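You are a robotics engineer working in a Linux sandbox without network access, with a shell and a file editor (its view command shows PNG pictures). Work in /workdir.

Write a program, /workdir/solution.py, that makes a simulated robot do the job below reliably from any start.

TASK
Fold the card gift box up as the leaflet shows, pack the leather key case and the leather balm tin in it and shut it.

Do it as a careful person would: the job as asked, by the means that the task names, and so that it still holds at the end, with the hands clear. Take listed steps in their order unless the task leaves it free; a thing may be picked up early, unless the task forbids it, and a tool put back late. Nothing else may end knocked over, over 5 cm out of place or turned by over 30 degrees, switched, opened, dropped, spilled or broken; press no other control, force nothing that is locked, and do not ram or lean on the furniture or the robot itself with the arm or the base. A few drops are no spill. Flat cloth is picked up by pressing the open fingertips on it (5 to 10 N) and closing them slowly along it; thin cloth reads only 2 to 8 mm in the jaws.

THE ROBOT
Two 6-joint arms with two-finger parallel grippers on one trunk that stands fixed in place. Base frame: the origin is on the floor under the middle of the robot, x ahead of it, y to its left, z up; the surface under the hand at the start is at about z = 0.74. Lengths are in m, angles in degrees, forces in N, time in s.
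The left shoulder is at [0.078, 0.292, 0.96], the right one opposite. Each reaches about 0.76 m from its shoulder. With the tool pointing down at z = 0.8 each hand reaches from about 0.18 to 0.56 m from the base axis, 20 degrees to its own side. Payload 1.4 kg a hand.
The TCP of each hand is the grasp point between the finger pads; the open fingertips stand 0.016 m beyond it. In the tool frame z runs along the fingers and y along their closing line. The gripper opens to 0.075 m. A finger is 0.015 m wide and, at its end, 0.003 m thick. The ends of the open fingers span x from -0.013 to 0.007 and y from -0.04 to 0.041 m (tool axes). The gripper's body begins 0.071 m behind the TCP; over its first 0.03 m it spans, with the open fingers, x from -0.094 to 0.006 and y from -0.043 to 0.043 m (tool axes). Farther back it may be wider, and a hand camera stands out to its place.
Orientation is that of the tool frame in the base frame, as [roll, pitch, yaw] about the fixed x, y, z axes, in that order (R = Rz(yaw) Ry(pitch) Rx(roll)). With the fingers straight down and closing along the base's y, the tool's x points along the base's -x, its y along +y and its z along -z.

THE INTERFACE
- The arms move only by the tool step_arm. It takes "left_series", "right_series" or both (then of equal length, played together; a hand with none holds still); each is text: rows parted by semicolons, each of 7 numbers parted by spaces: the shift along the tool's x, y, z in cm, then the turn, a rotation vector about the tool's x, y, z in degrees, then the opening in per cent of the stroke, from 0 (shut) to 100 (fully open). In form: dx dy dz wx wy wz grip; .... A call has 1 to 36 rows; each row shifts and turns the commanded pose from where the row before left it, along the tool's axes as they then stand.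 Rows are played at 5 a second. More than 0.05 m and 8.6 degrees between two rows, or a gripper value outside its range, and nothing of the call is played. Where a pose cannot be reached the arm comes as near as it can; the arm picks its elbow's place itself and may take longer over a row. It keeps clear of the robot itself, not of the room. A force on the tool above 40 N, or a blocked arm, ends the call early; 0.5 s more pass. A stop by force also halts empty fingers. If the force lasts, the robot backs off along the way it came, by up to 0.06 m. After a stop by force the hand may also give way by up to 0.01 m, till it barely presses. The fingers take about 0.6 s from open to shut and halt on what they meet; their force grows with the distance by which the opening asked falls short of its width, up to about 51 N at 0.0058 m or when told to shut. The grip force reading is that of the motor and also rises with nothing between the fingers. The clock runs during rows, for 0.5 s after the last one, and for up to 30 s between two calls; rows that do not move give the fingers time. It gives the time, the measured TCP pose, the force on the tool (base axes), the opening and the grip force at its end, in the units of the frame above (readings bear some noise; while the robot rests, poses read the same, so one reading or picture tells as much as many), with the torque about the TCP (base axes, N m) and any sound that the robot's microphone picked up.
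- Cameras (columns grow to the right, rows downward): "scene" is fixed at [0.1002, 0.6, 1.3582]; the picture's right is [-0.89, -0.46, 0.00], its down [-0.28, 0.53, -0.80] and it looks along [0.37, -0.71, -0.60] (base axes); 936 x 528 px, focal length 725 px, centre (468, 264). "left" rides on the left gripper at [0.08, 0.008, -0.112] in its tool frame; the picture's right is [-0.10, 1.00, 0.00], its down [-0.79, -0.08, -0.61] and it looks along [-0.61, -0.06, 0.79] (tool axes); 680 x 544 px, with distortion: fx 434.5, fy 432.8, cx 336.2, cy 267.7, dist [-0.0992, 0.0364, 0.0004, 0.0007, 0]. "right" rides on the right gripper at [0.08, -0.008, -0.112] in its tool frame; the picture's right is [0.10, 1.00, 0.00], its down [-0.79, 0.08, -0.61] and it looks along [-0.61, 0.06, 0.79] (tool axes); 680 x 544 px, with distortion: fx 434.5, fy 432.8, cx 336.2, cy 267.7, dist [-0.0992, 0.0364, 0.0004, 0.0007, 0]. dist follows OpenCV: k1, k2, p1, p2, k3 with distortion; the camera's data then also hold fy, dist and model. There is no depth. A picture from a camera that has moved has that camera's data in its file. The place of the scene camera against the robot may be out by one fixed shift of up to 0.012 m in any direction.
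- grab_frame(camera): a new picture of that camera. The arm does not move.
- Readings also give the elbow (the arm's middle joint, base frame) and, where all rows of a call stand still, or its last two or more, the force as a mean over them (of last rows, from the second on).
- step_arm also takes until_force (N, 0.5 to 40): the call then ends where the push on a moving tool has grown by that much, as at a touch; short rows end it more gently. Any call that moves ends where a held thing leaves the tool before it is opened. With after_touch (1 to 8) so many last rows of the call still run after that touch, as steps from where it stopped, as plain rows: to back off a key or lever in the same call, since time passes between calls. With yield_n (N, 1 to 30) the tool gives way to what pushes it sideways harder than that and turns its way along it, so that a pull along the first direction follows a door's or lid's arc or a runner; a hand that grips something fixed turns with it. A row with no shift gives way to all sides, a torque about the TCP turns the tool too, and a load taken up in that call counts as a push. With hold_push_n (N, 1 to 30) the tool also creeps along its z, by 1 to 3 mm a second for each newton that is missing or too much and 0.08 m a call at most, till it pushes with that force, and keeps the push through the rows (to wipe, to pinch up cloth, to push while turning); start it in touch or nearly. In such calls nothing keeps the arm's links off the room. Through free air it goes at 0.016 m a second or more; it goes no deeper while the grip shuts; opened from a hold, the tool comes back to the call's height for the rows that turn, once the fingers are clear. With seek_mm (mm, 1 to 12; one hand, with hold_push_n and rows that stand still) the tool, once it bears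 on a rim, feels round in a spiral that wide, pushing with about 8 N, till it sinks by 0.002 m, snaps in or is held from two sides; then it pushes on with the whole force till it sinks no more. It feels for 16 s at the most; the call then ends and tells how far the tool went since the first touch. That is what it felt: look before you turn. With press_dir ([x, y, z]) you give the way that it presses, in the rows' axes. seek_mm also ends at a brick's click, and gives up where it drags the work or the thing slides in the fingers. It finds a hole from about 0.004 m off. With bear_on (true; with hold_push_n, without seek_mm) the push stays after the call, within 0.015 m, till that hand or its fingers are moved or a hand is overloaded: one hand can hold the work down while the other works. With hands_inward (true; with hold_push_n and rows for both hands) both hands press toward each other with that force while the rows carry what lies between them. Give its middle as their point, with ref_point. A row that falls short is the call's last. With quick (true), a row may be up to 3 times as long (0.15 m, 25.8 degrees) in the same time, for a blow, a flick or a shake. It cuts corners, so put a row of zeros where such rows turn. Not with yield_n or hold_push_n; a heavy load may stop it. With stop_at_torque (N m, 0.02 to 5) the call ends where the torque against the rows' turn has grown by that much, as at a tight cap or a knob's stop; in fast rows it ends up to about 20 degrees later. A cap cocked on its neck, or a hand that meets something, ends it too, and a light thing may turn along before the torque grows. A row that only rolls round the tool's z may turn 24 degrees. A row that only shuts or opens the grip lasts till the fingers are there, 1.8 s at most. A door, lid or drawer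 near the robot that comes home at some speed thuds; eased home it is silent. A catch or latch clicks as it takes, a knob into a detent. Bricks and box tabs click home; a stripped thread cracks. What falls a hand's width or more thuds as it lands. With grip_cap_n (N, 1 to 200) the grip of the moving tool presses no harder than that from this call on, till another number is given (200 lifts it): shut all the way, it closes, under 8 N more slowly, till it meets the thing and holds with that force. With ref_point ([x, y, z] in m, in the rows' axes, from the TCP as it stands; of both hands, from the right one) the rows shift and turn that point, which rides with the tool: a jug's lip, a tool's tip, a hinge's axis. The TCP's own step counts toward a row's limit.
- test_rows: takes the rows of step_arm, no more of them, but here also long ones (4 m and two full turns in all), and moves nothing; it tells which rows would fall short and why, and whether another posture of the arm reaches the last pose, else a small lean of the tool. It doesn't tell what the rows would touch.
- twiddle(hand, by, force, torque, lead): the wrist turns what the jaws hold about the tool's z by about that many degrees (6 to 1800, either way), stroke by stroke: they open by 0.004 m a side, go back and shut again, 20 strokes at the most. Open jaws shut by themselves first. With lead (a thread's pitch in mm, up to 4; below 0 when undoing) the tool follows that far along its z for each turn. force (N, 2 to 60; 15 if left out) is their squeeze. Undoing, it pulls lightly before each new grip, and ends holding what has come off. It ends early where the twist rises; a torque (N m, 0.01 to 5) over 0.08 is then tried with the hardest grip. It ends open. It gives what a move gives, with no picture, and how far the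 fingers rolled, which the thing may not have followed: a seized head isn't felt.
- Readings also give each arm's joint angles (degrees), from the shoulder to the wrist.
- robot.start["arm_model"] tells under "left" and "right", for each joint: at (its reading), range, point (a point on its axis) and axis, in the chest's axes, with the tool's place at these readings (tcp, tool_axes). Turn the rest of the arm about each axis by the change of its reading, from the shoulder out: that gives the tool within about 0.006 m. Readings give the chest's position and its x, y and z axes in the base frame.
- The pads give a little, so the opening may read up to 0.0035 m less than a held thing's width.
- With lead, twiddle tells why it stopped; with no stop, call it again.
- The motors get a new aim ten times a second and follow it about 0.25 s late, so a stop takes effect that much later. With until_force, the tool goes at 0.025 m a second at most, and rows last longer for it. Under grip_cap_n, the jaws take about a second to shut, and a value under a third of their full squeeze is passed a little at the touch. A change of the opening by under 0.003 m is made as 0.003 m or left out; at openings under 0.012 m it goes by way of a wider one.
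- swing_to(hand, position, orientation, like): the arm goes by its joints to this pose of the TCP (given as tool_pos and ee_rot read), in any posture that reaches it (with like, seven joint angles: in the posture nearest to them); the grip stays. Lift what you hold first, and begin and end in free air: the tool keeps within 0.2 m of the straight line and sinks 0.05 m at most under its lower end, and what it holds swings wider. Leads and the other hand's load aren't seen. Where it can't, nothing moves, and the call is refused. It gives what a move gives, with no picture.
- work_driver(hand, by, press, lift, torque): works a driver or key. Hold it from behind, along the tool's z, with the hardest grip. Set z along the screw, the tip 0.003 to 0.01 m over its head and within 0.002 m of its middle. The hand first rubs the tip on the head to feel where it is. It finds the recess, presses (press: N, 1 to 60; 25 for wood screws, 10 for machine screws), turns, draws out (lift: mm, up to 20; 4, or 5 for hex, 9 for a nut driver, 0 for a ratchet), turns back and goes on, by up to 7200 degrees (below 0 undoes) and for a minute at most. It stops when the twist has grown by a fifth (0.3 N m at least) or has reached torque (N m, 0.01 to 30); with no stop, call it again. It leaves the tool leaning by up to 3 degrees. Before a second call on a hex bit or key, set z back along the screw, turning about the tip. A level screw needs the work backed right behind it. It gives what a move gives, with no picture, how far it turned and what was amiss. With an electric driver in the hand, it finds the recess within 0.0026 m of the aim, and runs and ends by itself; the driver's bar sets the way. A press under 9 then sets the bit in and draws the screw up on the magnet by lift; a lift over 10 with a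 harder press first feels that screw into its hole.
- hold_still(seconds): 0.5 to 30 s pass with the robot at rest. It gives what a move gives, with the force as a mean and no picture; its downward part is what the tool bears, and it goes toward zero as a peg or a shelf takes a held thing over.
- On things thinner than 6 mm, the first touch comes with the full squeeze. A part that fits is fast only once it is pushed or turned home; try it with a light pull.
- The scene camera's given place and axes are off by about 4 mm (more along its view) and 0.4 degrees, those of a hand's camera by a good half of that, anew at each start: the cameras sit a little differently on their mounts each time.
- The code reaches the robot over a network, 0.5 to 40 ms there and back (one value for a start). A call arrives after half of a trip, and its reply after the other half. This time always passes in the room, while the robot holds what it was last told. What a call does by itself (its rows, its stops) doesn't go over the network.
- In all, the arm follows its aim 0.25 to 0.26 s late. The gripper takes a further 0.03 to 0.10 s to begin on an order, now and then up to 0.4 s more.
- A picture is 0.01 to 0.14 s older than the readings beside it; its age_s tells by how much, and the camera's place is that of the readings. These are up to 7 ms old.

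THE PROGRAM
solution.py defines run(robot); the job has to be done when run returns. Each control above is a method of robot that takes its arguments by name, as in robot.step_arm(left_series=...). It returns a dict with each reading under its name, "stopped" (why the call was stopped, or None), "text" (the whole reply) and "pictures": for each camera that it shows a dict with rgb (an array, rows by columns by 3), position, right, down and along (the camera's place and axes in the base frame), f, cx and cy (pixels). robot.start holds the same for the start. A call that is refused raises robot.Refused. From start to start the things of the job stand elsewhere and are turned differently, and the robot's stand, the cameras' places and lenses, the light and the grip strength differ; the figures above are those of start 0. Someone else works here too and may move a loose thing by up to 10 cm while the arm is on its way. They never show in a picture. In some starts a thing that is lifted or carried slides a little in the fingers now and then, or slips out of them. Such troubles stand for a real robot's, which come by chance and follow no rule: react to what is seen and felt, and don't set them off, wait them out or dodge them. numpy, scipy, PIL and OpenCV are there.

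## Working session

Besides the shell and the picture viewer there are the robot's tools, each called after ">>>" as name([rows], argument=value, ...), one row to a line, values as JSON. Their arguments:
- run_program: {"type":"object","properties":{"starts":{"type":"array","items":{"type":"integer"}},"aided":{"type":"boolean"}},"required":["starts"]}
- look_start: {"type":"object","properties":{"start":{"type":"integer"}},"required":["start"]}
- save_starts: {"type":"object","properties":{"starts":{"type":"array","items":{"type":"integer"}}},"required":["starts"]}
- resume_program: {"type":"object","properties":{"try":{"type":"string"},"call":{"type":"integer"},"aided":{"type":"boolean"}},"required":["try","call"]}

Start 0 reads:
t: 0.0
left_tool_pos: [0.2733, 0.1917, 1.0213]
left_ee_rot: [-179.8, 0.0, -180.0]
left_ft_force: [-0.2, -0.1, -0.2]
left_moment: [-0.04, 0.04, 0.03]
left_finger_gap: 0.075
left_grip_force: 0.1
left_joint angles: [22.7, 2.1, 0.0, 93.1, 84.8, 89.8, 22.7]
left_elbow: [0.0871, 0.2889, 1.2238]
right_tool_pos: [0.309, -0.1188, 0.9526]
right_ee_rot: [-179.8, -0.8, -179.8]
right_ft_force: [-0.1, -0.4, 0.1]
right_moment: [-0.01, 0.01, 0.01]
right_finger_gap: 0.075
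right_grip_force: 0.0
right_joint angles: [31.6, 16.9, 0.0, 91.6, 72.4, 89.8, 31.5]
right_elbow: [0.142, -0.2491, 1.2129]
chest position: [-0.0, 0.0001, 0.96]
chest axes: [[1.0, 0.0, 0.0], [0.0, 1.0, 0.0], [0.0, 0.0, 1.0]]
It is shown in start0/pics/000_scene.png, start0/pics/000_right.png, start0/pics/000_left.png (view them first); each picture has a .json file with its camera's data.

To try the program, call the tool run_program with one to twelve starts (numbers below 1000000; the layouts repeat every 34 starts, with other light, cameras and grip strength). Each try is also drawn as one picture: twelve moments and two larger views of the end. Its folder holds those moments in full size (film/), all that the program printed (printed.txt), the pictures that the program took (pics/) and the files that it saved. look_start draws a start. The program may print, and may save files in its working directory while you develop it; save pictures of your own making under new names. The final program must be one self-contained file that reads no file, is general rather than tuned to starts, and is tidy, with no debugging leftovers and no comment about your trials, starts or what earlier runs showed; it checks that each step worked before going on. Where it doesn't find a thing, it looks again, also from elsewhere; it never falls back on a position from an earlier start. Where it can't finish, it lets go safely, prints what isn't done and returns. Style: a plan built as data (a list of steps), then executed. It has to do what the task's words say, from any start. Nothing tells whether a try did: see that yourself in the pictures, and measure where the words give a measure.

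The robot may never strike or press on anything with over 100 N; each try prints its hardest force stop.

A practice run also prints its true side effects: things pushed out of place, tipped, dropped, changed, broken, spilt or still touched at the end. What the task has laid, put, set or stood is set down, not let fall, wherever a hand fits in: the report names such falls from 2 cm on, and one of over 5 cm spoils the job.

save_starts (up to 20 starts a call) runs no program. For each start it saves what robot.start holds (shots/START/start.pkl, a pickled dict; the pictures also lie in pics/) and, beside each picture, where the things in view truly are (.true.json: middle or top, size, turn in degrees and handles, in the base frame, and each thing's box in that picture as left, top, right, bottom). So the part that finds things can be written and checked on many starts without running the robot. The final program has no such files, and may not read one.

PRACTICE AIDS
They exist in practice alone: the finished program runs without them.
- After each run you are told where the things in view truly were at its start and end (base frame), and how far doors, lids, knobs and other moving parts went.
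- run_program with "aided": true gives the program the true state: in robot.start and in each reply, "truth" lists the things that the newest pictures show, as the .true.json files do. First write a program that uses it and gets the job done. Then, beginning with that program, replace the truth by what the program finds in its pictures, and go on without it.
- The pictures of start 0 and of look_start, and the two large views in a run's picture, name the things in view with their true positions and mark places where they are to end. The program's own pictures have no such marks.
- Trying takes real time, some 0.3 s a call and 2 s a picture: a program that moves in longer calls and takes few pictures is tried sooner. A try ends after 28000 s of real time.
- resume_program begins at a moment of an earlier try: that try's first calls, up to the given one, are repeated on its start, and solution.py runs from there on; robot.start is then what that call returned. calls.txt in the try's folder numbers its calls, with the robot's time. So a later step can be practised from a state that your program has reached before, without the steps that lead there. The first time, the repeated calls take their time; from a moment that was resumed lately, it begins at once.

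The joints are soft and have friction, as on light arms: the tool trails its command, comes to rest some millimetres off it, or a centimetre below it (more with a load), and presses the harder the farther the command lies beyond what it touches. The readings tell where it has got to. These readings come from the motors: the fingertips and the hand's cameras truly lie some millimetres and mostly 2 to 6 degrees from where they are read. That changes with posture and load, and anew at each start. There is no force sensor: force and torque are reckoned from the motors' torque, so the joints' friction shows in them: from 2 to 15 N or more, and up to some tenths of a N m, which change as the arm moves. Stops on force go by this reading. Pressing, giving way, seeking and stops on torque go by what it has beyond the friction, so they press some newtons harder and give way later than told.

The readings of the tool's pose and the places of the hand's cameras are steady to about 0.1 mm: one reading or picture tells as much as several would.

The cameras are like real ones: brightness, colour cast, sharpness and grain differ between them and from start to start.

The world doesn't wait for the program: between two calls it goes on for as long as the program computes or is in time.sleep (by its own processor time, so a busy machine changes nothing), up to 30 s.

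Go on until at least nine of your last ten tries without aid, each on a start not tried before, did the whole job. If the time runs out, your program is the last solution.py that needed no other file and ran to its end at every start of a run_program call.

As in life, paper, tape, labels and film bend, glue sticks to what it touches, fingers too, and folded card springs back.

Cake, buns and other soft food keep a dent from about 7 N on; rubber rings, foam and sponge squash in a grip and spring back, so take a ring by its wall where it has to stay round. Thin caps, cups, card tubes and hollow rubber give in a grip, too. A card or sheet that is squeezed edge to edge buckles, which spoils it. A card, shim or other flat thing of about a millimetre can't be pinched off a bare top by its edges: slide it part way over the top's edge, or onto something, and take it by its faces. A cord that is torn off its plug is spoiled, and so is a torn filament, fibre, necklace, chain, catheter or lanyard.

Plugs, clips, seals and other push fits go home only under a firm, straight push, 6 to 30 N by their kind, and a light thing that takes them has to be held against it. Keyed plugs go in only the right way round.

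```bash
cd /workdir; ls -laR . | head -50; cat start0/pics/*.json; nproc; free -g; python3 -V; pip list 2>/dev/null
```

```text
.:
total 16
drwxr-xr-x  4 agent agent 4096 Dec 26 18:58 .
drwxr-xr-x 22 root  root  4096 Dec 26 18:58 ..
drwxr-xr-x  2 agent agent 4096 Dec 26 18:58 pics
drwxr-xr-x  3 agent agent 4096 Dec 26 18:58 start0

./pics:
total 8
drwxr-xr-x 2 agent agent 4096 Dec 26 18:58 .
drwxr-xr-x 4 agent agent 4096 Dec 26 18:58 ..

./start0:
total 12
drwxr-xr-x 3 agent agent 4096 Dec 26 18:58 .
drwxr-xr-x 4 agent agent 4096 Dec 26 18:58 ..
drwxr-xr-x 2 agent agent 4096 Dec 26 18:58 pics

./start0/pics:
total 1532
drwxr-xr-x 2 agent agent   4096 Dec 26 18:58 .
drwxr-xr-x 3 agent agent   4096 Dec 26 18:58 ..
-rw-r--r-- 1 agent agent    275 Jan  1  1970 000_left.json
-rw-r--r-- 1 agent agent 416046 Jan  1  1970 000_left.png
-rw-r--r-- 1 agent agent    276 Jan  1  1970 000_right.json
-rw-r--r-- 1 agent agent 419708 Jan  1  1970 000_right.png
-rw-r--r-- 1 agent agent    194 Jan  1  1970 000_scene.json
-rw-r--r-- 1 agent agent 705917 Jan  1  1970 000_scene.png
{"position": [0.1946, 0.2005, 1.1338], "right": [0.0969, 0.9952, -0.0046], "down": [0.7866, -0.0738, 0.6131], "along": [0.6098, -0.063, -0.79], "f": 434.5, "cx": 336.2, "cy": 267.7, "fy": 432.8, "dist": [-0.0992, 0.0364, 0.0004, 0.0007, 0], "model": "radial", "age_s": 0.037}{"position": [0.2314, -0.126, 1.0656], "right": [-0.1008, 0.9949, -0.0032], "down": [0.7946, 0.0825, 0.6015], "along": [0.5987, 0.058, -0.7989], "f": 434.5, "cx": 336.2, "cy": 267.7, "fy": 432.8, "dist": [-0.0992, 0.0364, 0.0004, 0.0007, 0], "model": "radial", "age_s": 0.026}{"position": [0.1002, 0.6, 1.3582], "right": [-0.8878, -0.4602, 0.0], "down": [-0.277, 0.5344, -0.7986], "along": [0.3675, -0.709, -0.6019], "f": 725.3, "cx": 468.0, "cy":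 264.0, "age_s": 0.076}2
               total        used        free      shared  buff/cache   available
Mem:               3           0           3           0           0           3
Swap:              0           0           0
Python 3.13.15
```

View /workdir/start0/pics/000_scene.png

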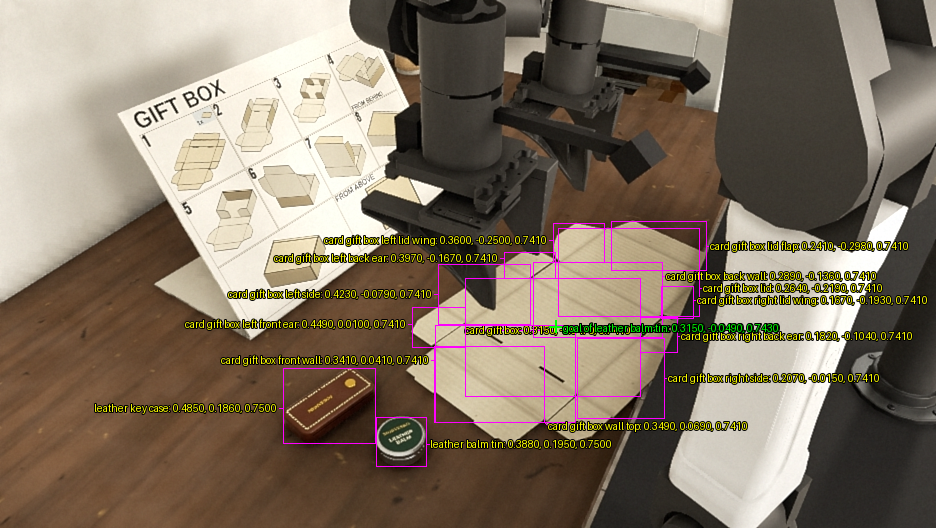

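View /workdir/start0/pics/000_right.png

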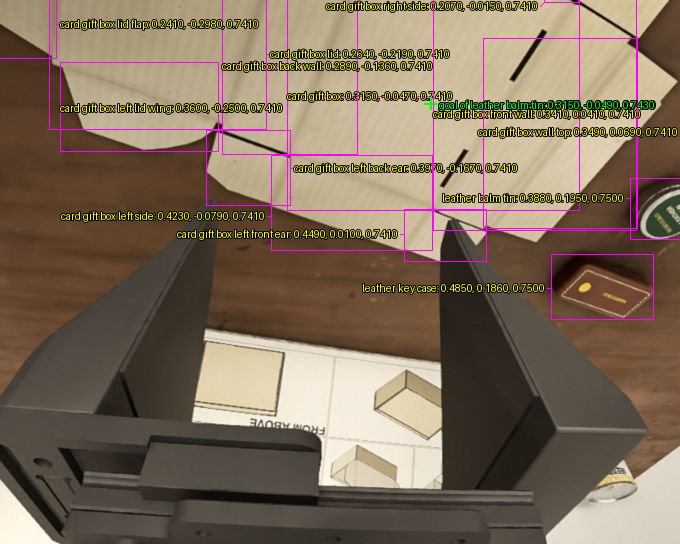

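View /workdir/start0/pics/000_left.png

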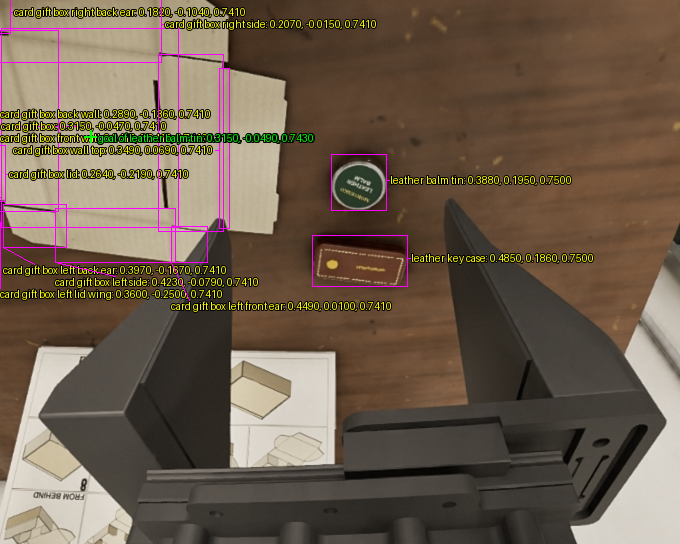

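>>> save_starts(starts=[0,1,2,3,4,5,6,7,8,9,10,11,12,13,14,15,16,17,18,19])

```text
shots/0: start.pkl, pics/000_scene.true.json, pics/000_right.true.json, pics/000_left.true.json
shots/1: start.pkl, pics/000_scene.true.json, pics/000_right.true.json, pics/000_left.true.json
shots/2: start.pkl, pics/000_scene.true.json, pics/000_right.true.json, pics/000_left.true.json
shots/3: start.pkl, pics/000_scene.true.json, pics/000_right.true.json, pics/000_left.true.json
shots/4: start.pkl, pics/000_scene.true.json, pics/000_right.true.json, pics/000_left.true.json
shots/5: start.pkl, pics/000_scene.true.json, pics/000_right.true.json, pics/000_left.true.json
shots/6: start.pkl, pics/000_scene.true.json, pics/000_right.true.json, pics/000_left.true.json
shots/7: start.pkl, pics/000_scene.true.json, pics/000_right.true.json, pics/000_left.true.json
shots/8: start.pkl, pics/000_scene.true.json, pics/000_right.true.json, pics/000_left.true.json
shots/9: start.pkl, pics/000_scene.true.json, pics/000_right.true.json, pics/000_left.true.json
shots/10: start.pkl, pics/000_scene.true.json, pics/000_right.true.json, pics/000_left.true.json
shots/11: start.pkl, pics/000_scene.true.json, pics/000_right.true.json, pics/000_left.true.json
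shots/12: start.pkl, pics/000_scene.true.json, pics/000_right.true.json, pics/000_left.true.json
shots/13: start.pkl, pics/000_scene.true.json, pics/000_right.true.json, pics/000_left.true.json
shots/14: start.pkl, pics/000_scene.true.json, pics/000_right.true.json, pics/000_left.true.json
shots/15: start.pkl, pics/000_scene.true.json, pics/000_right.true.json, pics/000_left.true.json
shots/16: start.pkl, pics/000_scene.true.json, pics/000_right.true.json, pics/000_left.true.json
shots/17: start.pkl, pics/000_scene.true.json, pics/000_right.true.json, pics/000_left.true.json
shots/18: start.pkl, pics/000_scene.true.json, pics/000_right.true.json, pics/000_left.true.json
shots/19: start.pkl, pics/000_scene.true.json, pics/000_right.true.json, pics/000_left.true.json
```

>>> save_starts(starts=[20,21,22,23,24,25,26,27,28,29,30,31,32,33])

```text
shots/20: start.pkl, pics/000_scene.true.json, pics/000_right.true.json, pics/000_left.true.json
shots/21: start.pkl, pics/000_scene.true.json, pics/000_right.true.json, pics/000_left.true.json
shots/22: start.pkl, pics/000_scene.true.json, pics/000_right.true.json, pics/000_left.true.json
shots/23: start.pkl, pics/000_scene.true.json, pics/000_right.true.json, pics/000_left.true.json
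shots/24: start.pkl, pics/000_scene.true.json, pics/000_right.true.json, pics/000_left.true.json
shots/25: start.pkl, pics/000_scene.true.json, pics/000_right.true.json, pics/000_left.true.json
shots/26: start.pkl, pics/000_scene.true.json, pics/000_right.true.json, pics/000_left.true.json
shots/27: start.pkl, pics/000_scene.true.json, pics/000_right.true.json, pics/000_left.true.json
shots/28: start.pkl, pics/000_scene.true.json, pics/000_right.true.json, pics/000_left.true.json
shots/29: start.pkl, pics/000_scene.true.json, pics/000_right.true.json, pics/000_left.true.json
shots/30: start.pkl, pics/000_scene.true.json, pics/000_right.true.json, pics/000_left.true.json
shots/31: start.pkl, pics/000_scene.true.json, pics/000_right.true.json, pics/000_left.true.json
shots/32: start.pkl, pics/000_scene.true.json, pics/000_right.true.json, pics/000_left.true.json
shots/33: start.pkl, pics/000_scene.true.json, pics/000_right.true.json, pics/000_left.true.json
```

```bash
cd /workdir; ls shots/0 shots/0/pics; cat shots/0/pics/000_scene.true.json; python3 -c "
import pickle
s=pickle.load(open('shots/0/start.pkl','rb'))
for k,v in s.items():
    if k=='pictures':
        for c,p in v.items(): print(c,{a:(b if a!='rgb' else b.shape) for a,b in p.items()})
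    else: print(k,':',v)
"; python3 -c "import cv2,scipy,numpy,PIL;print(cv2.__version__,scipy.__version__,numpy.__version__,PIL.__version__)"; python3 -c "import matplotlib; print(matplotlib.__version__)"
```

```text
shots/0:
pics
start.pkl

shots/0/pics:
000_left.json
000_left.png
000_left.true.json
000_right.json
000_right.png
000_right.true.json
000_scene.json
000_scene.png
000_scene.true.json
{"time_s": 0.0, "things": [{"name": "card gift box", "centre": [0.315, -0.047, 0.741], "size": [0.173, 0.133, 0.003], "yaw": 164.0, "tilt": 0, "foot_top_z": [0.74, 0.743], "box": [465, 278, 640, 396]}, {"name": "leather key case", "centre": [0.485, 0.186, 0.75], "size": [0.1, 0.048, 0.02], "yaw": -106.0, "tilt": 0, "foot_top_z": [0.74, 0.76], "box": [283, 368, 375, 443]}, {"name": "card gift box inside", "top": [0.315, -0.049, 0.743], "size": [0.146, 0.096], "yaw": 164.0}, {"name": "leather balm tin", "centre": [0.388, 0.195, 0.75], "size": [0.052, 0.052, 0.021], "yaw": -122.0, "tilt": 0, "foot_top_z": [0.74, 0.761], "box": [376, 417, 426, 466]}, {"name": "card gift box back wall", "centre": [0.289, -0.136, 0.741], "moves": "turns", "axis": [-0.96, 0.28, 0.0], "pivot": [0.296, -0.111, 0.741], "now": -0.0, "shut_open": [90.0, 0.0], "box": [533, 262, 662, 337]}, {"name": "card gift box left back ear", "centre": [0.397, -0.167, 0.741], "handles": [[0.381, -0.185, 0.741]], "moves": "turns", "axis": [-0.96, 0.28, 0.0], "pivot": [0.405, -0.14, 0.741], "now": 0.0, "shut_open": [90.0, 0.0], "box": [504, 252, 555, 278]}, {"name": "card gift box lid", "centre": [0.264, -0.219, 0.741], "moves": "turns", "axis": [-0.96, 0.28, 0.0], "pivot": [0.282, -0.16, 0.741], "now": -0.0, "shut_open": [90.0, 0.0], "box": [558, 228, 699, 316]}, {"name": "card gift box left side", "centre": [0.423, -0.079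, 0.741], "moves": "turns", "axis": [-0.28, -0.96, 0.0], "pivot": [0.398, -0.072, 0.741], "now": -0.0, "shut_open": [90.0, 0.0], "box": [438, 264, 530, 324]}, {"name": "card gift box right back ear", "centre": [0.182, -0.104, 0.741], "handles": [[0.18, -0.126, 0.741]], "moves": "turns", "axis": [-0.96, 0.28, 0.0], "pivot": [0.189, -0.076, 0.741], "now": 0.0, "shut_open": [90.0, 0.0], "box": [640, 317, 677, 352]}, {"name": "card gift box right side", "centre": [0.207, -0.015, 0.741], "moves": "turns", "axis": [0.28, 0.96, 0.0], "pivot": [0.232, -0.023, 0.741], "now": -0.0, "shut_open": [90.0, 0.0], "box": [577, 338, 664, 418]}, {"name": "card gift box left lid wing", "centre": [0.36, -0.25, 0.741], "handles": [[0.372, -0.267, 0.741]], "moves": "turns", "axis": [-0.28, -0.96, 0.0], "pivot": [0.343, -0.242, 0.741], "now": 0.0, "shut_open": [90.0, 0.0], "box": [553, 223, 604, 262]}, {"name": "card gift box front wall", "centre": [0.341, 0.041, 0.741], "moves": "turns", "axis": [0.96, -0.28, 0.0], "pivot": [0.334, 0.017, 0.741], "now": -0.0, "shut_open": [90.0, 0.0], "box": [435, 325, 575, 422]}, {"name": "card gift box right lid wing", "centre": [0.167, -0.193, 0.741], "handles": [[0.148, -0.201, 0.741]], "moves": "turns", "axis": [0.28, 0.96, 0.0], "pivot": [0.186, -0.196, 0.741], "now": 0.0, "shut_open": [90.0, 0.0], "box": [661, 286, 693, 318]}, {"name": "card gift box wall top", "centre": [0.349, 0.069, 0.741], "moves": "turns", "axis": [0.96, -0.28, 0.0], "pivot": [0.348, 0.066, 0.741], "now": -0.0, "shut_open": [90.0, 0.0], "box": [434, 346, 544, 422]}, {"name": "card gift box left front ear", "centre": [0.449, 0.01, 0.741], "handles": [[0.445, 0.035, 0.741]], "moves": "turns", "axis": [0.96, -0.28, 0.0], "pivot": [0.441, -0.018, 0.741], "now": -0.0, "shut_open": [90.0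, 0.0], "box": [412, 307, 465, 347]}, {"name": "card gift box lid flap", "centre": [0.241, -0.298, 0.741], "handles": [[0.237, -0.312, 0.741]], "moves": "turns", "axis": [-0.96, 0.28, 0.0], "pivot": [0.247, -0.278, 0.741], "now": 0.0, "shut_open": [90.0, 0.0], "box": [611, 221, 706, 270]}]}stopped : None
text : t: 0.0
left_tool_pos: [0.2733, 0.1917, 1.0213]
left_ee_rot: [-179.8, 0.0, -180.0]
left_ft_force: [-0.2, -0.1, -0.2]
left_moment: [-0.04, 0.04, 0.03]
left_finger_gap: 0.075
left_grip_force: 0.1
left_joint angles: [22.7, 2.1, 0.0, 93.1, 84.8, 89.8, 22.7]
left_elbow: [0.0871, 0.2889, 1.2238]
right_tool_pos: [0.309, -0.1188, 0.9526]
right_ee_rot: [-179.8, -0.8, -179.8]
right_ft_force: [-0.1, -0.4, 0.1]
right_moment: [-0.01, 0.01, 0.01]
right_finger_gap: 0.075
right_grip_force: 0.0
right_joint angles: [31.6, 16.9, 0.0, 91.6, 72.4, 89.8, 31.5]
right_elbow: [0.142, -0.2491, 1.2129]
chest position: [-0.0, 0.0001, 0.96]
chest axes: [[1.0, 0.0, 0.0], [0.0, 1.0, 0.0], [0.0, 0.0, 1.0]]
t : 0.0
left_tool_pos : [0.2733, 0.1917, 1.0213]
left_ee_rot : [-179.8, 0.0, -180.0]
left_ft_force : [-0.2, -0.1, -0.2]
left_moment : [-0.04, 0.04, 0.03]
left_finger_gap : 0.075
left_grip_force : 0.1
left_joint angles : [22.7, 2.1, 0.0, 93.1, 84.8, 89.8, 22.7]
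left_elbow : [0.0871, 0.2889, 1.2238]
right_tool_pos : [0.309, -0.1188, 0.9526]
right_ee_rot : [-179.8, -0.8, -179.8]
right_ft_force : [-0.1, -0.4, 0.1]
right_moment : [-0.01, 0.01, 0.01]
right_finger_gap : 0.075
right_grip_force : 0.0
right_joint angles : [31.6, 16.9, 0.0, 91.6, 72.4, 89.8, 31.5]
right_elbow : [0.142, -0.2491, 1.2129]
chest position : [-0.0, 0.0001, 0.96]
chest axes : [[1.0, 0.0, 0.0], [0.0, 1.0, 0.0], [0.0, 0.0, 1.0]]
scene {'position': array([0.1002, 0.6   , 1.3582]), 'right': array([-0.8878, -0.4602,  0.    ]), 'down': array([-0.277 ,  0.5344, -0.7986]), 'along': array([ 0.3675, -0.709 , -0.6019]), 'f': 725.3, 'cx': 468.0, 'cy': 264.0, 'age_s': 0.076, 'rgb': (528, 936, 3)}
right {'position': array([ 0.2314, -0.126 ,  1.0656]), 'right': array([-0.1008,  0.9949, -0.0032]), 'down': array([0.7946, 0.0825, 0.6015]), 'along': array([ 0.5987,  0.058 , -0.7989]), 'f': 434.5, 'cx': 336.2, 'cy': 267.7, 'fy': 432.8, 'dist': array([-0.0992,  0.0364,  0.0004,  0.0007,  0.    ]), 'model': 'radial', 'age_s': 0.026, 'rgb': (544, 680, 3)}
left {'position': array([0.1946, 0.2005, 1.1338]), 'right': array([ 0.0969,  0.9952, -0.0046]), 'down': array([ 0.7866, -0.0738,  0.6131]), 'along': array([ 0.6098, -0.063 , -0.79  ]), 'f': 434.5, 'cx': 336.2, 'cy': 267.7, 'fy': 432.8, 'dist': array([-0.0992,  0.0364,  0.0004,  0.0007,  0.    ]), 'model': 'radial', 'age_s': 0.037, 'rgb': (544, 680, 3)}
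arm_model : {'left': {'at': [22.7, 2.09, 0.0, 93.06, 84.79, 89.77, 22.72], 'range': [[-148.0, 173.0], [-88.0, 118.0], [0.0, 0.0], [2.0, 175.0], [-88.0, 88.0], [2.0, 178.0], [-118.0, 118.0]], 'point': [[0.06, 0.3, -0.0409], [0.0784, 0.2923, 0.0], [0.0784, 0.2923, 0.0], [0.0873, 0.2885, 0.2638], [0.3174, 0.1923, 0.3016], [0.3539, 0.177, 0.2277], [0.3175, 0.1921, 0.1923]], 'axis': [[0.0, 0.0, -1.0], [0.386, 0.9225, 0.0], [0.0, 0.0, 0.0], [0.386, 0.9225, 0.0], [0.386, 0.9225, 0.0], [0.9225, -0.386, 0.0012], [0.0004, 0.0042, 1.0]], 'slides': [False, False, False, False, False, False, False], 'tcp': [0.2734, 0.1916, 0.0613], 'tool_axes': [[-1.0, -0.0002, 0.0005], [-0.0002, 1.0, -0.0042], [-0.0004, -0.0042, -1.0]]}, 'right': {'at': [31.63, 16.85, 0.0, 91.55, 72.41, 89.76, 31.47], 'range': [[-148.0, 173.0], [-88.0, 118.0], [0.0, 0.0], [2.0, 175.0], [-88.0, 88.0], [2.0, 178.0], [-118.0, 118.0]], 'point': [[0.06, -0.3, -0.0409], [0.077, -0.2895, 0.0], [0.077, -0.2895, 0.0], [0.1422, -0.2493, 0.2527], [0.3562, -0.1175, 0.2322], [0.389, -0.0973, 0.1577], [0.3548, -0.1182, 0.123]], 'axis': [[0.0, 0.0, 1.0], [-0.5245, 0.8514, 0.0], [0.0, 0.0, 0.0], [-0.5245, 0.8514, 0.0], [-0.5245, 0.8514, 0.0], [-0.8513, -0.5244, 0.0143], [-0.0143, -0.004, -0.9999]], 'slides': [False, False, False, False, False, False, False], 'tcp': [0.309, -0.1188, -0.0074], 'tool_axes': [[-0.9999, -0.0029, 0.0143], [-0.0029, 1.0, -0.0039], [-0.0143, -0.004, -0.9999]]}}
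4.12.0 1.16.1 2.3.5 12.3.0Traceback (most recent call last):
  File "<string>", line 1, in <module>
    import matplotlib; print(matplotlib.__version__)
    ^^^^^^^^^^^^^^^^^
ModuleNotFoundError: No module named 'matplotlib'
```

```bash
cd /workdir; mkdir -p tmp; cat > tmp/ov.py <<'E'
import pickle,json,numpy as np,cv2
ims=[]
for i in range(34):
    s=pickle.load(open(f'shots/{i}/start.pkl','rb'))
    T={}
    for c in ['scene','left','right']:
        for t in json.load(open(f'shots/{i}/pics/000_{c}.true.json'))['things']: T[t['name']]=t
    b=T['card gift box']
    print(i,b['centre'],b['size'],b['yaw'],T['card gift box inside']['size'] if 'card gift box inside' in T else None,[(n,t['centre'],t['size'],t['yaw']) for n,t in T.items() if not n.startswith('card gift')], s['pictures']['scene']['position'])
    im=s['pictures']['scene']['rgb'][:,:,::-1].copy()
    cv2.putText(im,str(i),(10,40),0,1.2,(0,0,255),3)
    ims.append(cv2.resize(im,(624,352),interpolation=cv2.INTER_AREA))
ims+= [ims[0]*0]*2
for k in range(3):
    cv2.imwrite(f'tmp/ov{k}.png',np.vstack([np.hstack(ims[k*12+r*3:k*12+r*3+3]) for r in range(4)]))
E
python3 tmp/ov.py
```

```text
0 [0.315, -0.047, 0.741] [0.173, 0.133, 0.003] 164.0 [0.146, 0.096] [('leather key case', [0.485, 0.186, 0.75], [0.1, 0.048, 0.02], -106.0), ('leather balm tin', [0.388, 0.195, 0.75], [0.052, 0.052, 0.021], -122.0)] [0.1002 0.6    1.3582]
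1 [0.355, -0.043, 0.741] [0.173, 0.133, 0.003] 174.0 [0.146, 0.096] [('leather key case', [0.516, 0.162, 0.75], [0.1, 0.048, 0.02], -24.0), ('leather balm tin', [0.388, 0.188, 0.75], [0.052, 0.052, 0.021], -76.0)] [-0.0636 -0.8517  1.6594]
2 [0.433, -0.108, 0.741] [0.173, 0.133, 0.003] 141.0 [0.146, 0.096] [('leather key case', [0.572, 0.154, 0.75], [0.1, 0.048, 0.02], 80.0), ('leather balm tin', [0.47, 0.189, 0.75], [0.052, 0.052, 0.021], -113.0)] [-0.0085  0.4293  1.6802]
3 [0.349, -0.044, 0.741] [0.173, 0.133, 0.003] -152.0 [0.146, 0.096] [('leather key case', [0.488, 0.27, 0.75], [0.1, 0.048, 0.02], 83.0), ('leather balm tin', [0.357, 0.184, 0.75], [0.052, 0.052, 0.021], -100.0)] [ 0.0786 -0.6679  1.3606]
4 [0.479, -0.181, 0.741] [0.173, 0.133, 0.003] 177.0 [0.146, 0.096] [('leather key case', [0.637, 0.129, 0.75], [0.1, 0.048, 0.02], 115.0), ('leather balm tin', [0.508, 0.139, 0.75], [0.052, 0.052, 0.021], -89.0)] [-0.0955  0.3262  1.604 ]
5 [0.455, -0.19, 0.741] [0.173, 0.133, 0.003] -179.0 [0.146, 0.096] [('leather key case', [0.583, 0.0, 0.75], [0.1, 0.048, 0.02], -119.0), ('leather balm tin', [0.459, 0.041, 0.75], [0.052, 0.052, 0.021], -61.0)] [0.0693 0.4974 1.5694]
6 [0.493, -0.204, 0.741] [0.173, 0.133, 0.003] -149.0 [0.146, 0.096] [('leather key case', [0.638, 0.017, 0.75], [0.1, 0.048, 0.02], 158.0), ('leather balm tin', [0.477, 0.091, 0.75], [0.052, 0.052, 0.021], -96.0)] [0.0815 0.4388 1.6138]
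7 [0.377, -0.043, 0.741] [0.173, 0.133, 0.003] -177.0 [0.146, 0.096] [('leather key case', [0.469, 0.227, 0.75], [0.1, 0.048, 0.02], -172.0), ('leather balm tin', [0.362, 0.222, 0.75], [0.052, 0.052, 0.021], -115.0)] [ 0.3852 -0.5997  1.4927]
8 [0.407, -0.038, 0.741] [0.173, 0.133, 0.003] -170.0 [0.146, 0.096] [('leather key case', [0.516, 0.215, 0.75], [0.1, 0.048, 0.02], 30.0), ('leather balm tin', [0.405, 0.184, 0.75], [0.052, 0.052, 0.021], -80.0)] [ 0.1458 -0.3333  1.7352]
9 [0.448, -0.058, 0.741] [0.173, 0.133, 0.003] 148.0 [0.146, 0.096] [('leather key case', [0.567, 0.209, 0.75], [0.1, 0.048, 0.02], -21.0), ('leather balm tin', [0.443, 0.249, 0.75], [0.052, 0.052, 0.021], -82.0)] [-0.0966 -1.3391  1.7361]
10 [0.483, 0.036, 0.741] [0.173, 0.133, 0.003] -177.0 [0.146, 0.096] [('leather key case', [0.642, 0.298, 0.75], [0.1, 0.048, 0.02], -112.0), ('leather balm tin', [0.507, 0.284, 0.75], [0.052, 0.052, 0.021], -108.0)] [0.3403 0.8144 1.5326]
11 [0.439, 0.047, 0.741] [0.173, 0.133, 0.003] -161.0 [0.146, 0.096] [('leather key case', [0.531, 0.297, 0.75], [0.1, 0.048, 0.02], -107.0), ('leather balm tin', [0.407, 0.284, 0.75], [0.052, 0.052, 0.021], -59.0)] [0.4256 0.7134 1.4437]
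12 [0.437, -0.006, 0.741] [0.173, 0.133, 0.003] 168.0 [0.146, 0.096] [('leather key case', [0.585, 0.298, 0.75], [0.1, 0.048, 0.02], -43.0), ('leather balm tin', [0.48, 0.27, 0.75], [0.052, 0.052, 0.021], -121.0)] [ 0.2444 -0.1308  1.8543]
13 [0.479, -0.077, 0.741] [0.173, 0.133, 0.003] -177.0 [0.146, 0.096] [('leather key case', [0.576, 0.225, 0.75], [0.1, 0.048, 0.02], 139.0), ('leather balm tin', [0.473, 0.246, 0.75], [0.052, 0.052, 0.021], -63.0)] [ 0.3793 -0.9081  1.0557]
14 [0.431, -0.07, 0.741] [0.173, 0.133, 0.003] -174.0 [0.146, 0.096] [('leather key case', [0.534, 0.201, 0.75], [0.1, 0.048, 0.02], 120.0), ('leather balm tin', [0.417, 0.195, 0.75], [0.052, 0.052, 0.021], -72.0)] [ 0.1559 -0.9157  1.6628]
15 [0.46, -0.148, 0.741] [0.173, 0.133, 0.003] -153.0 [0.146, 0.096] [('leather key case', [0.514, 0.144, 0.75], [0.1, 0.048, 0.02], 115.0), ('leather balm tin', [0.392, 0.195, 0.75], [0.052, 0.052, 0.021], -76.0)] [0.0394 0.4675 1.6342]
16 [0.35, -0.06, 0.741] [0.173, 0.133, 0.003] 157.0 [0.146, 0.096] [('leather key case', [0.453, 0.205, 0.75], [0.1, 0.048, 0.02], 30.0), ('leather balm tin', [0.35, 0.193, 0.75], [0.052, 0.052, 0.021], -74.0)] [-0.0631 -0.9149  1.6042]
17 [0.435, -0.008, 0.741] [0.173, 0.133, 0.003] 175.0 [0.146, 0.096] [('leather key case', [0.573, 0.26, 0.75], [0.1, 0.048, 0.02], -68.0), ('leather balm tin', [0.423, 0.246, 0.75], [0.052, 0.052, 0.021], -89.0)] [-0.4352 -1.386   2.1947]
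18 [0.475, -0.043, 0.741] [0.173, 0.133, 0.003] -175.0 [0.146, 0.096] [('leather key case', [0.587, 0.223, 0.75], [0.1, 0.048, 0.02], 161.0), ('leather balm tin', [0.428, 0.226, 0.75], [0.052, 0.052, 0.021], -55.0)] [0.0509 0.4219 1.6888]
19 [0.429, -0.101, 0.741] [0.173, 0.133, 0.003] -150.0 [0.146, 0.096] [('leather key case', [0.566, 0.169, 0.75], [0.1, 0.048, 0.02], -83.0), ('leather balm tin', [0.43, 0.129, 0.75], [0.052, 0.052, 0.021], -94.0)] [-0.1214 -1.2811  1.7356]
20 [0.326, -0.162, 0.741] [0.173, 0.133, 0.003] 147.0 [0.146, 0.096] [('leather key case', [0.457, 0.083, 0.75], [0.1, 0.048, 0.02], 175.0), ('leather balm tin', [0.341, 0.088, 0.75], [0.052, 0.052, 0.021], -109.0)] [ 0.1331 -0.7223  1.5207]
21 [0.39, -0.143, 0.741] [0.173, 0.133, 0.003] 158.0 [0.146, 0.096] [('leather key case', [0.486, 0.19, 0.75], [0.1, 0.048, 0.02], -92.0), ('leather balm tin', [0.388, 0.19, 0.75], [0.052, 0.052, 0.021], -87.0)] [-0.608  -1.0529  1.7806]
22 [0.458, -0.222, 0.741] [0.173, 0.133, 0.003] -155.0 [0.146, 0.096] [('leather key case', [0.59, 0.088, 0.75], [0.1, 0.048, 0.02], -56.0), ('leather balm tin', [0.489, 0.077, 0.75], [0.052, 0.052, 0.021], -74.0)] [0.2578 0.5191 1.6462]
23 [0.363, -0.088, 0.741] [0.173, 0.133, 0.003] 9.0 [0.146, 0.096] [('leather key case', [0.464, 0.281, 0.75], [0.1, 0.048, 0.02], -162.0), ('leather balm tin', [0.325, 0.278, 0.75], [0.052, 0.052, 0.021], -61.0)] [ 0.4426 -0.654   1.3835]
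24 [0.5, -0.179, 0.741] [0.173, 0.133, 0.003] -156.0 [0.146, 0.096] [('leather key case', [0.592, 0.123, 0.75], [0.1, 0.048, 0.02], -72.0), ('leather balm tin', [0.492, 0.094, 0.75], [0.052, 0.052, 0.021], -81.0)] [ 0.3045 -0.0666  1.741 ]
25 [0.49, -0.078, 0.741] [0.173, 0.133, 0.003] 150.0 [0.146, 0.096] [('leather key case', [0.626, 0.16, 0.75], [0.1, 0.048, 0.02], 65.0), ('leather balm tin', [0.534, 0.166, 0.75], [0.052, 0.052, 0.021], -91.0)] [0.0887 0.4926 1.6428]
26 [0.467, -0.198, 0.741] [0.173, 0.133, 0.003] -12.0 [0.146, 0.096] [('leather key case', [0.637, 0.137, 0.75], [0.1, 0.048, 0.02], -71.0), ('leather balm tin', [0.533, 0.134, 0.75], [0.052, 0.052, 0.021], -120.0)] [ 0.2615 -0.642   1.4918]
27 [0.52, -0.066, 0.741] [0.173, 0.133, 0.003] 163.0 [0.146, 0.096] [('leather key case', [0.639, 0.24, 0.75], [0.1, 0.048, 0.02], 111.0), ('leather balm tin', [0.544, 0.222, 0.75], [0.052, 0.052, 0.021], -114.0)] [0.4001 0.8286 1.5553]
28 [0.472, -0.182, 0.741] [0.173, 0.133, 0.003] 174.0 [0.146, 0.096] [('leather key case', [0.536, 0.063, 0.75], [0.1, 0.048, 0.02], -62.0), ('leather balm tin', [0.375, 0.083, 0.75], [0.052, 0.052, 0.021], -66.0)] [-0.4196 -1.2259  1.737 ]
29 [0.47, -0.132, 0.741] [0.173, 0.133, 0.003] -159.0 [0.146, 0.096] [('leather key case', [0.592, 0.126, 0.75], [0.1, 0.048, 0.02], 42.0), ('leather balm tin', [0.436, 0.123, 0.75], [0.052, 0.052, 0.021], -103.0)] [0.1187 0.5504 1.5953]
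30 [0.457, -0.19, 0.741] [0.173, 0.133, 0.003] 178.0 [0.146, 0.096] [('leather key case', [0.535, 0.077, 0.75], [0.1, 0.048, 0.02], -108.0), ('leather balm tin', [0.436, 0.061, 0.75], [0.052, 0.052, 0.021], -97.0)] [-0.0247  0.5615  1.9631]
31 [0.534, -0.169, 0.741] [0.173, 0.133, 0.003] 173.0 [0.146, 0.096] [('leather key case', [0.633, 0.062, 0.75], [0.1, 0.048, 0.02], 161.0), ('leather balm tin', [0.471, 0.056, 0.75], [0.052, 0.052, 0.021], -90.0)] [0.3178 0.7388 1.9714]
32 [0.344, -0.029, 0.741] [0.173, 0.133, 0.003] -177.0 [0.146, 0.096] [('leather key case', [0.478, 0.202, 0.75], [0.1, 0.048, 0.02], 31.0), ('leather balm tin', [0.321, 0.215, 0.75], [0.052, 0.052, 0.021], -77.0)] [ 0.2652 -0.6931  1.3811]
33 [0.495, -0.111, 0.741] [0.173, 0.133, 0.003] -174.0 [0.146, 0.096] [('leather key case', [0.617, 0.165, 0.75], [0.1, 0.048, 0.02], -92.0), ('leather balm tin', [0.51, 0.128, 0.75], [0.052, 0.052, 0.021], -72.0)] [ 0.3424 -0.7678  1.3563]
```

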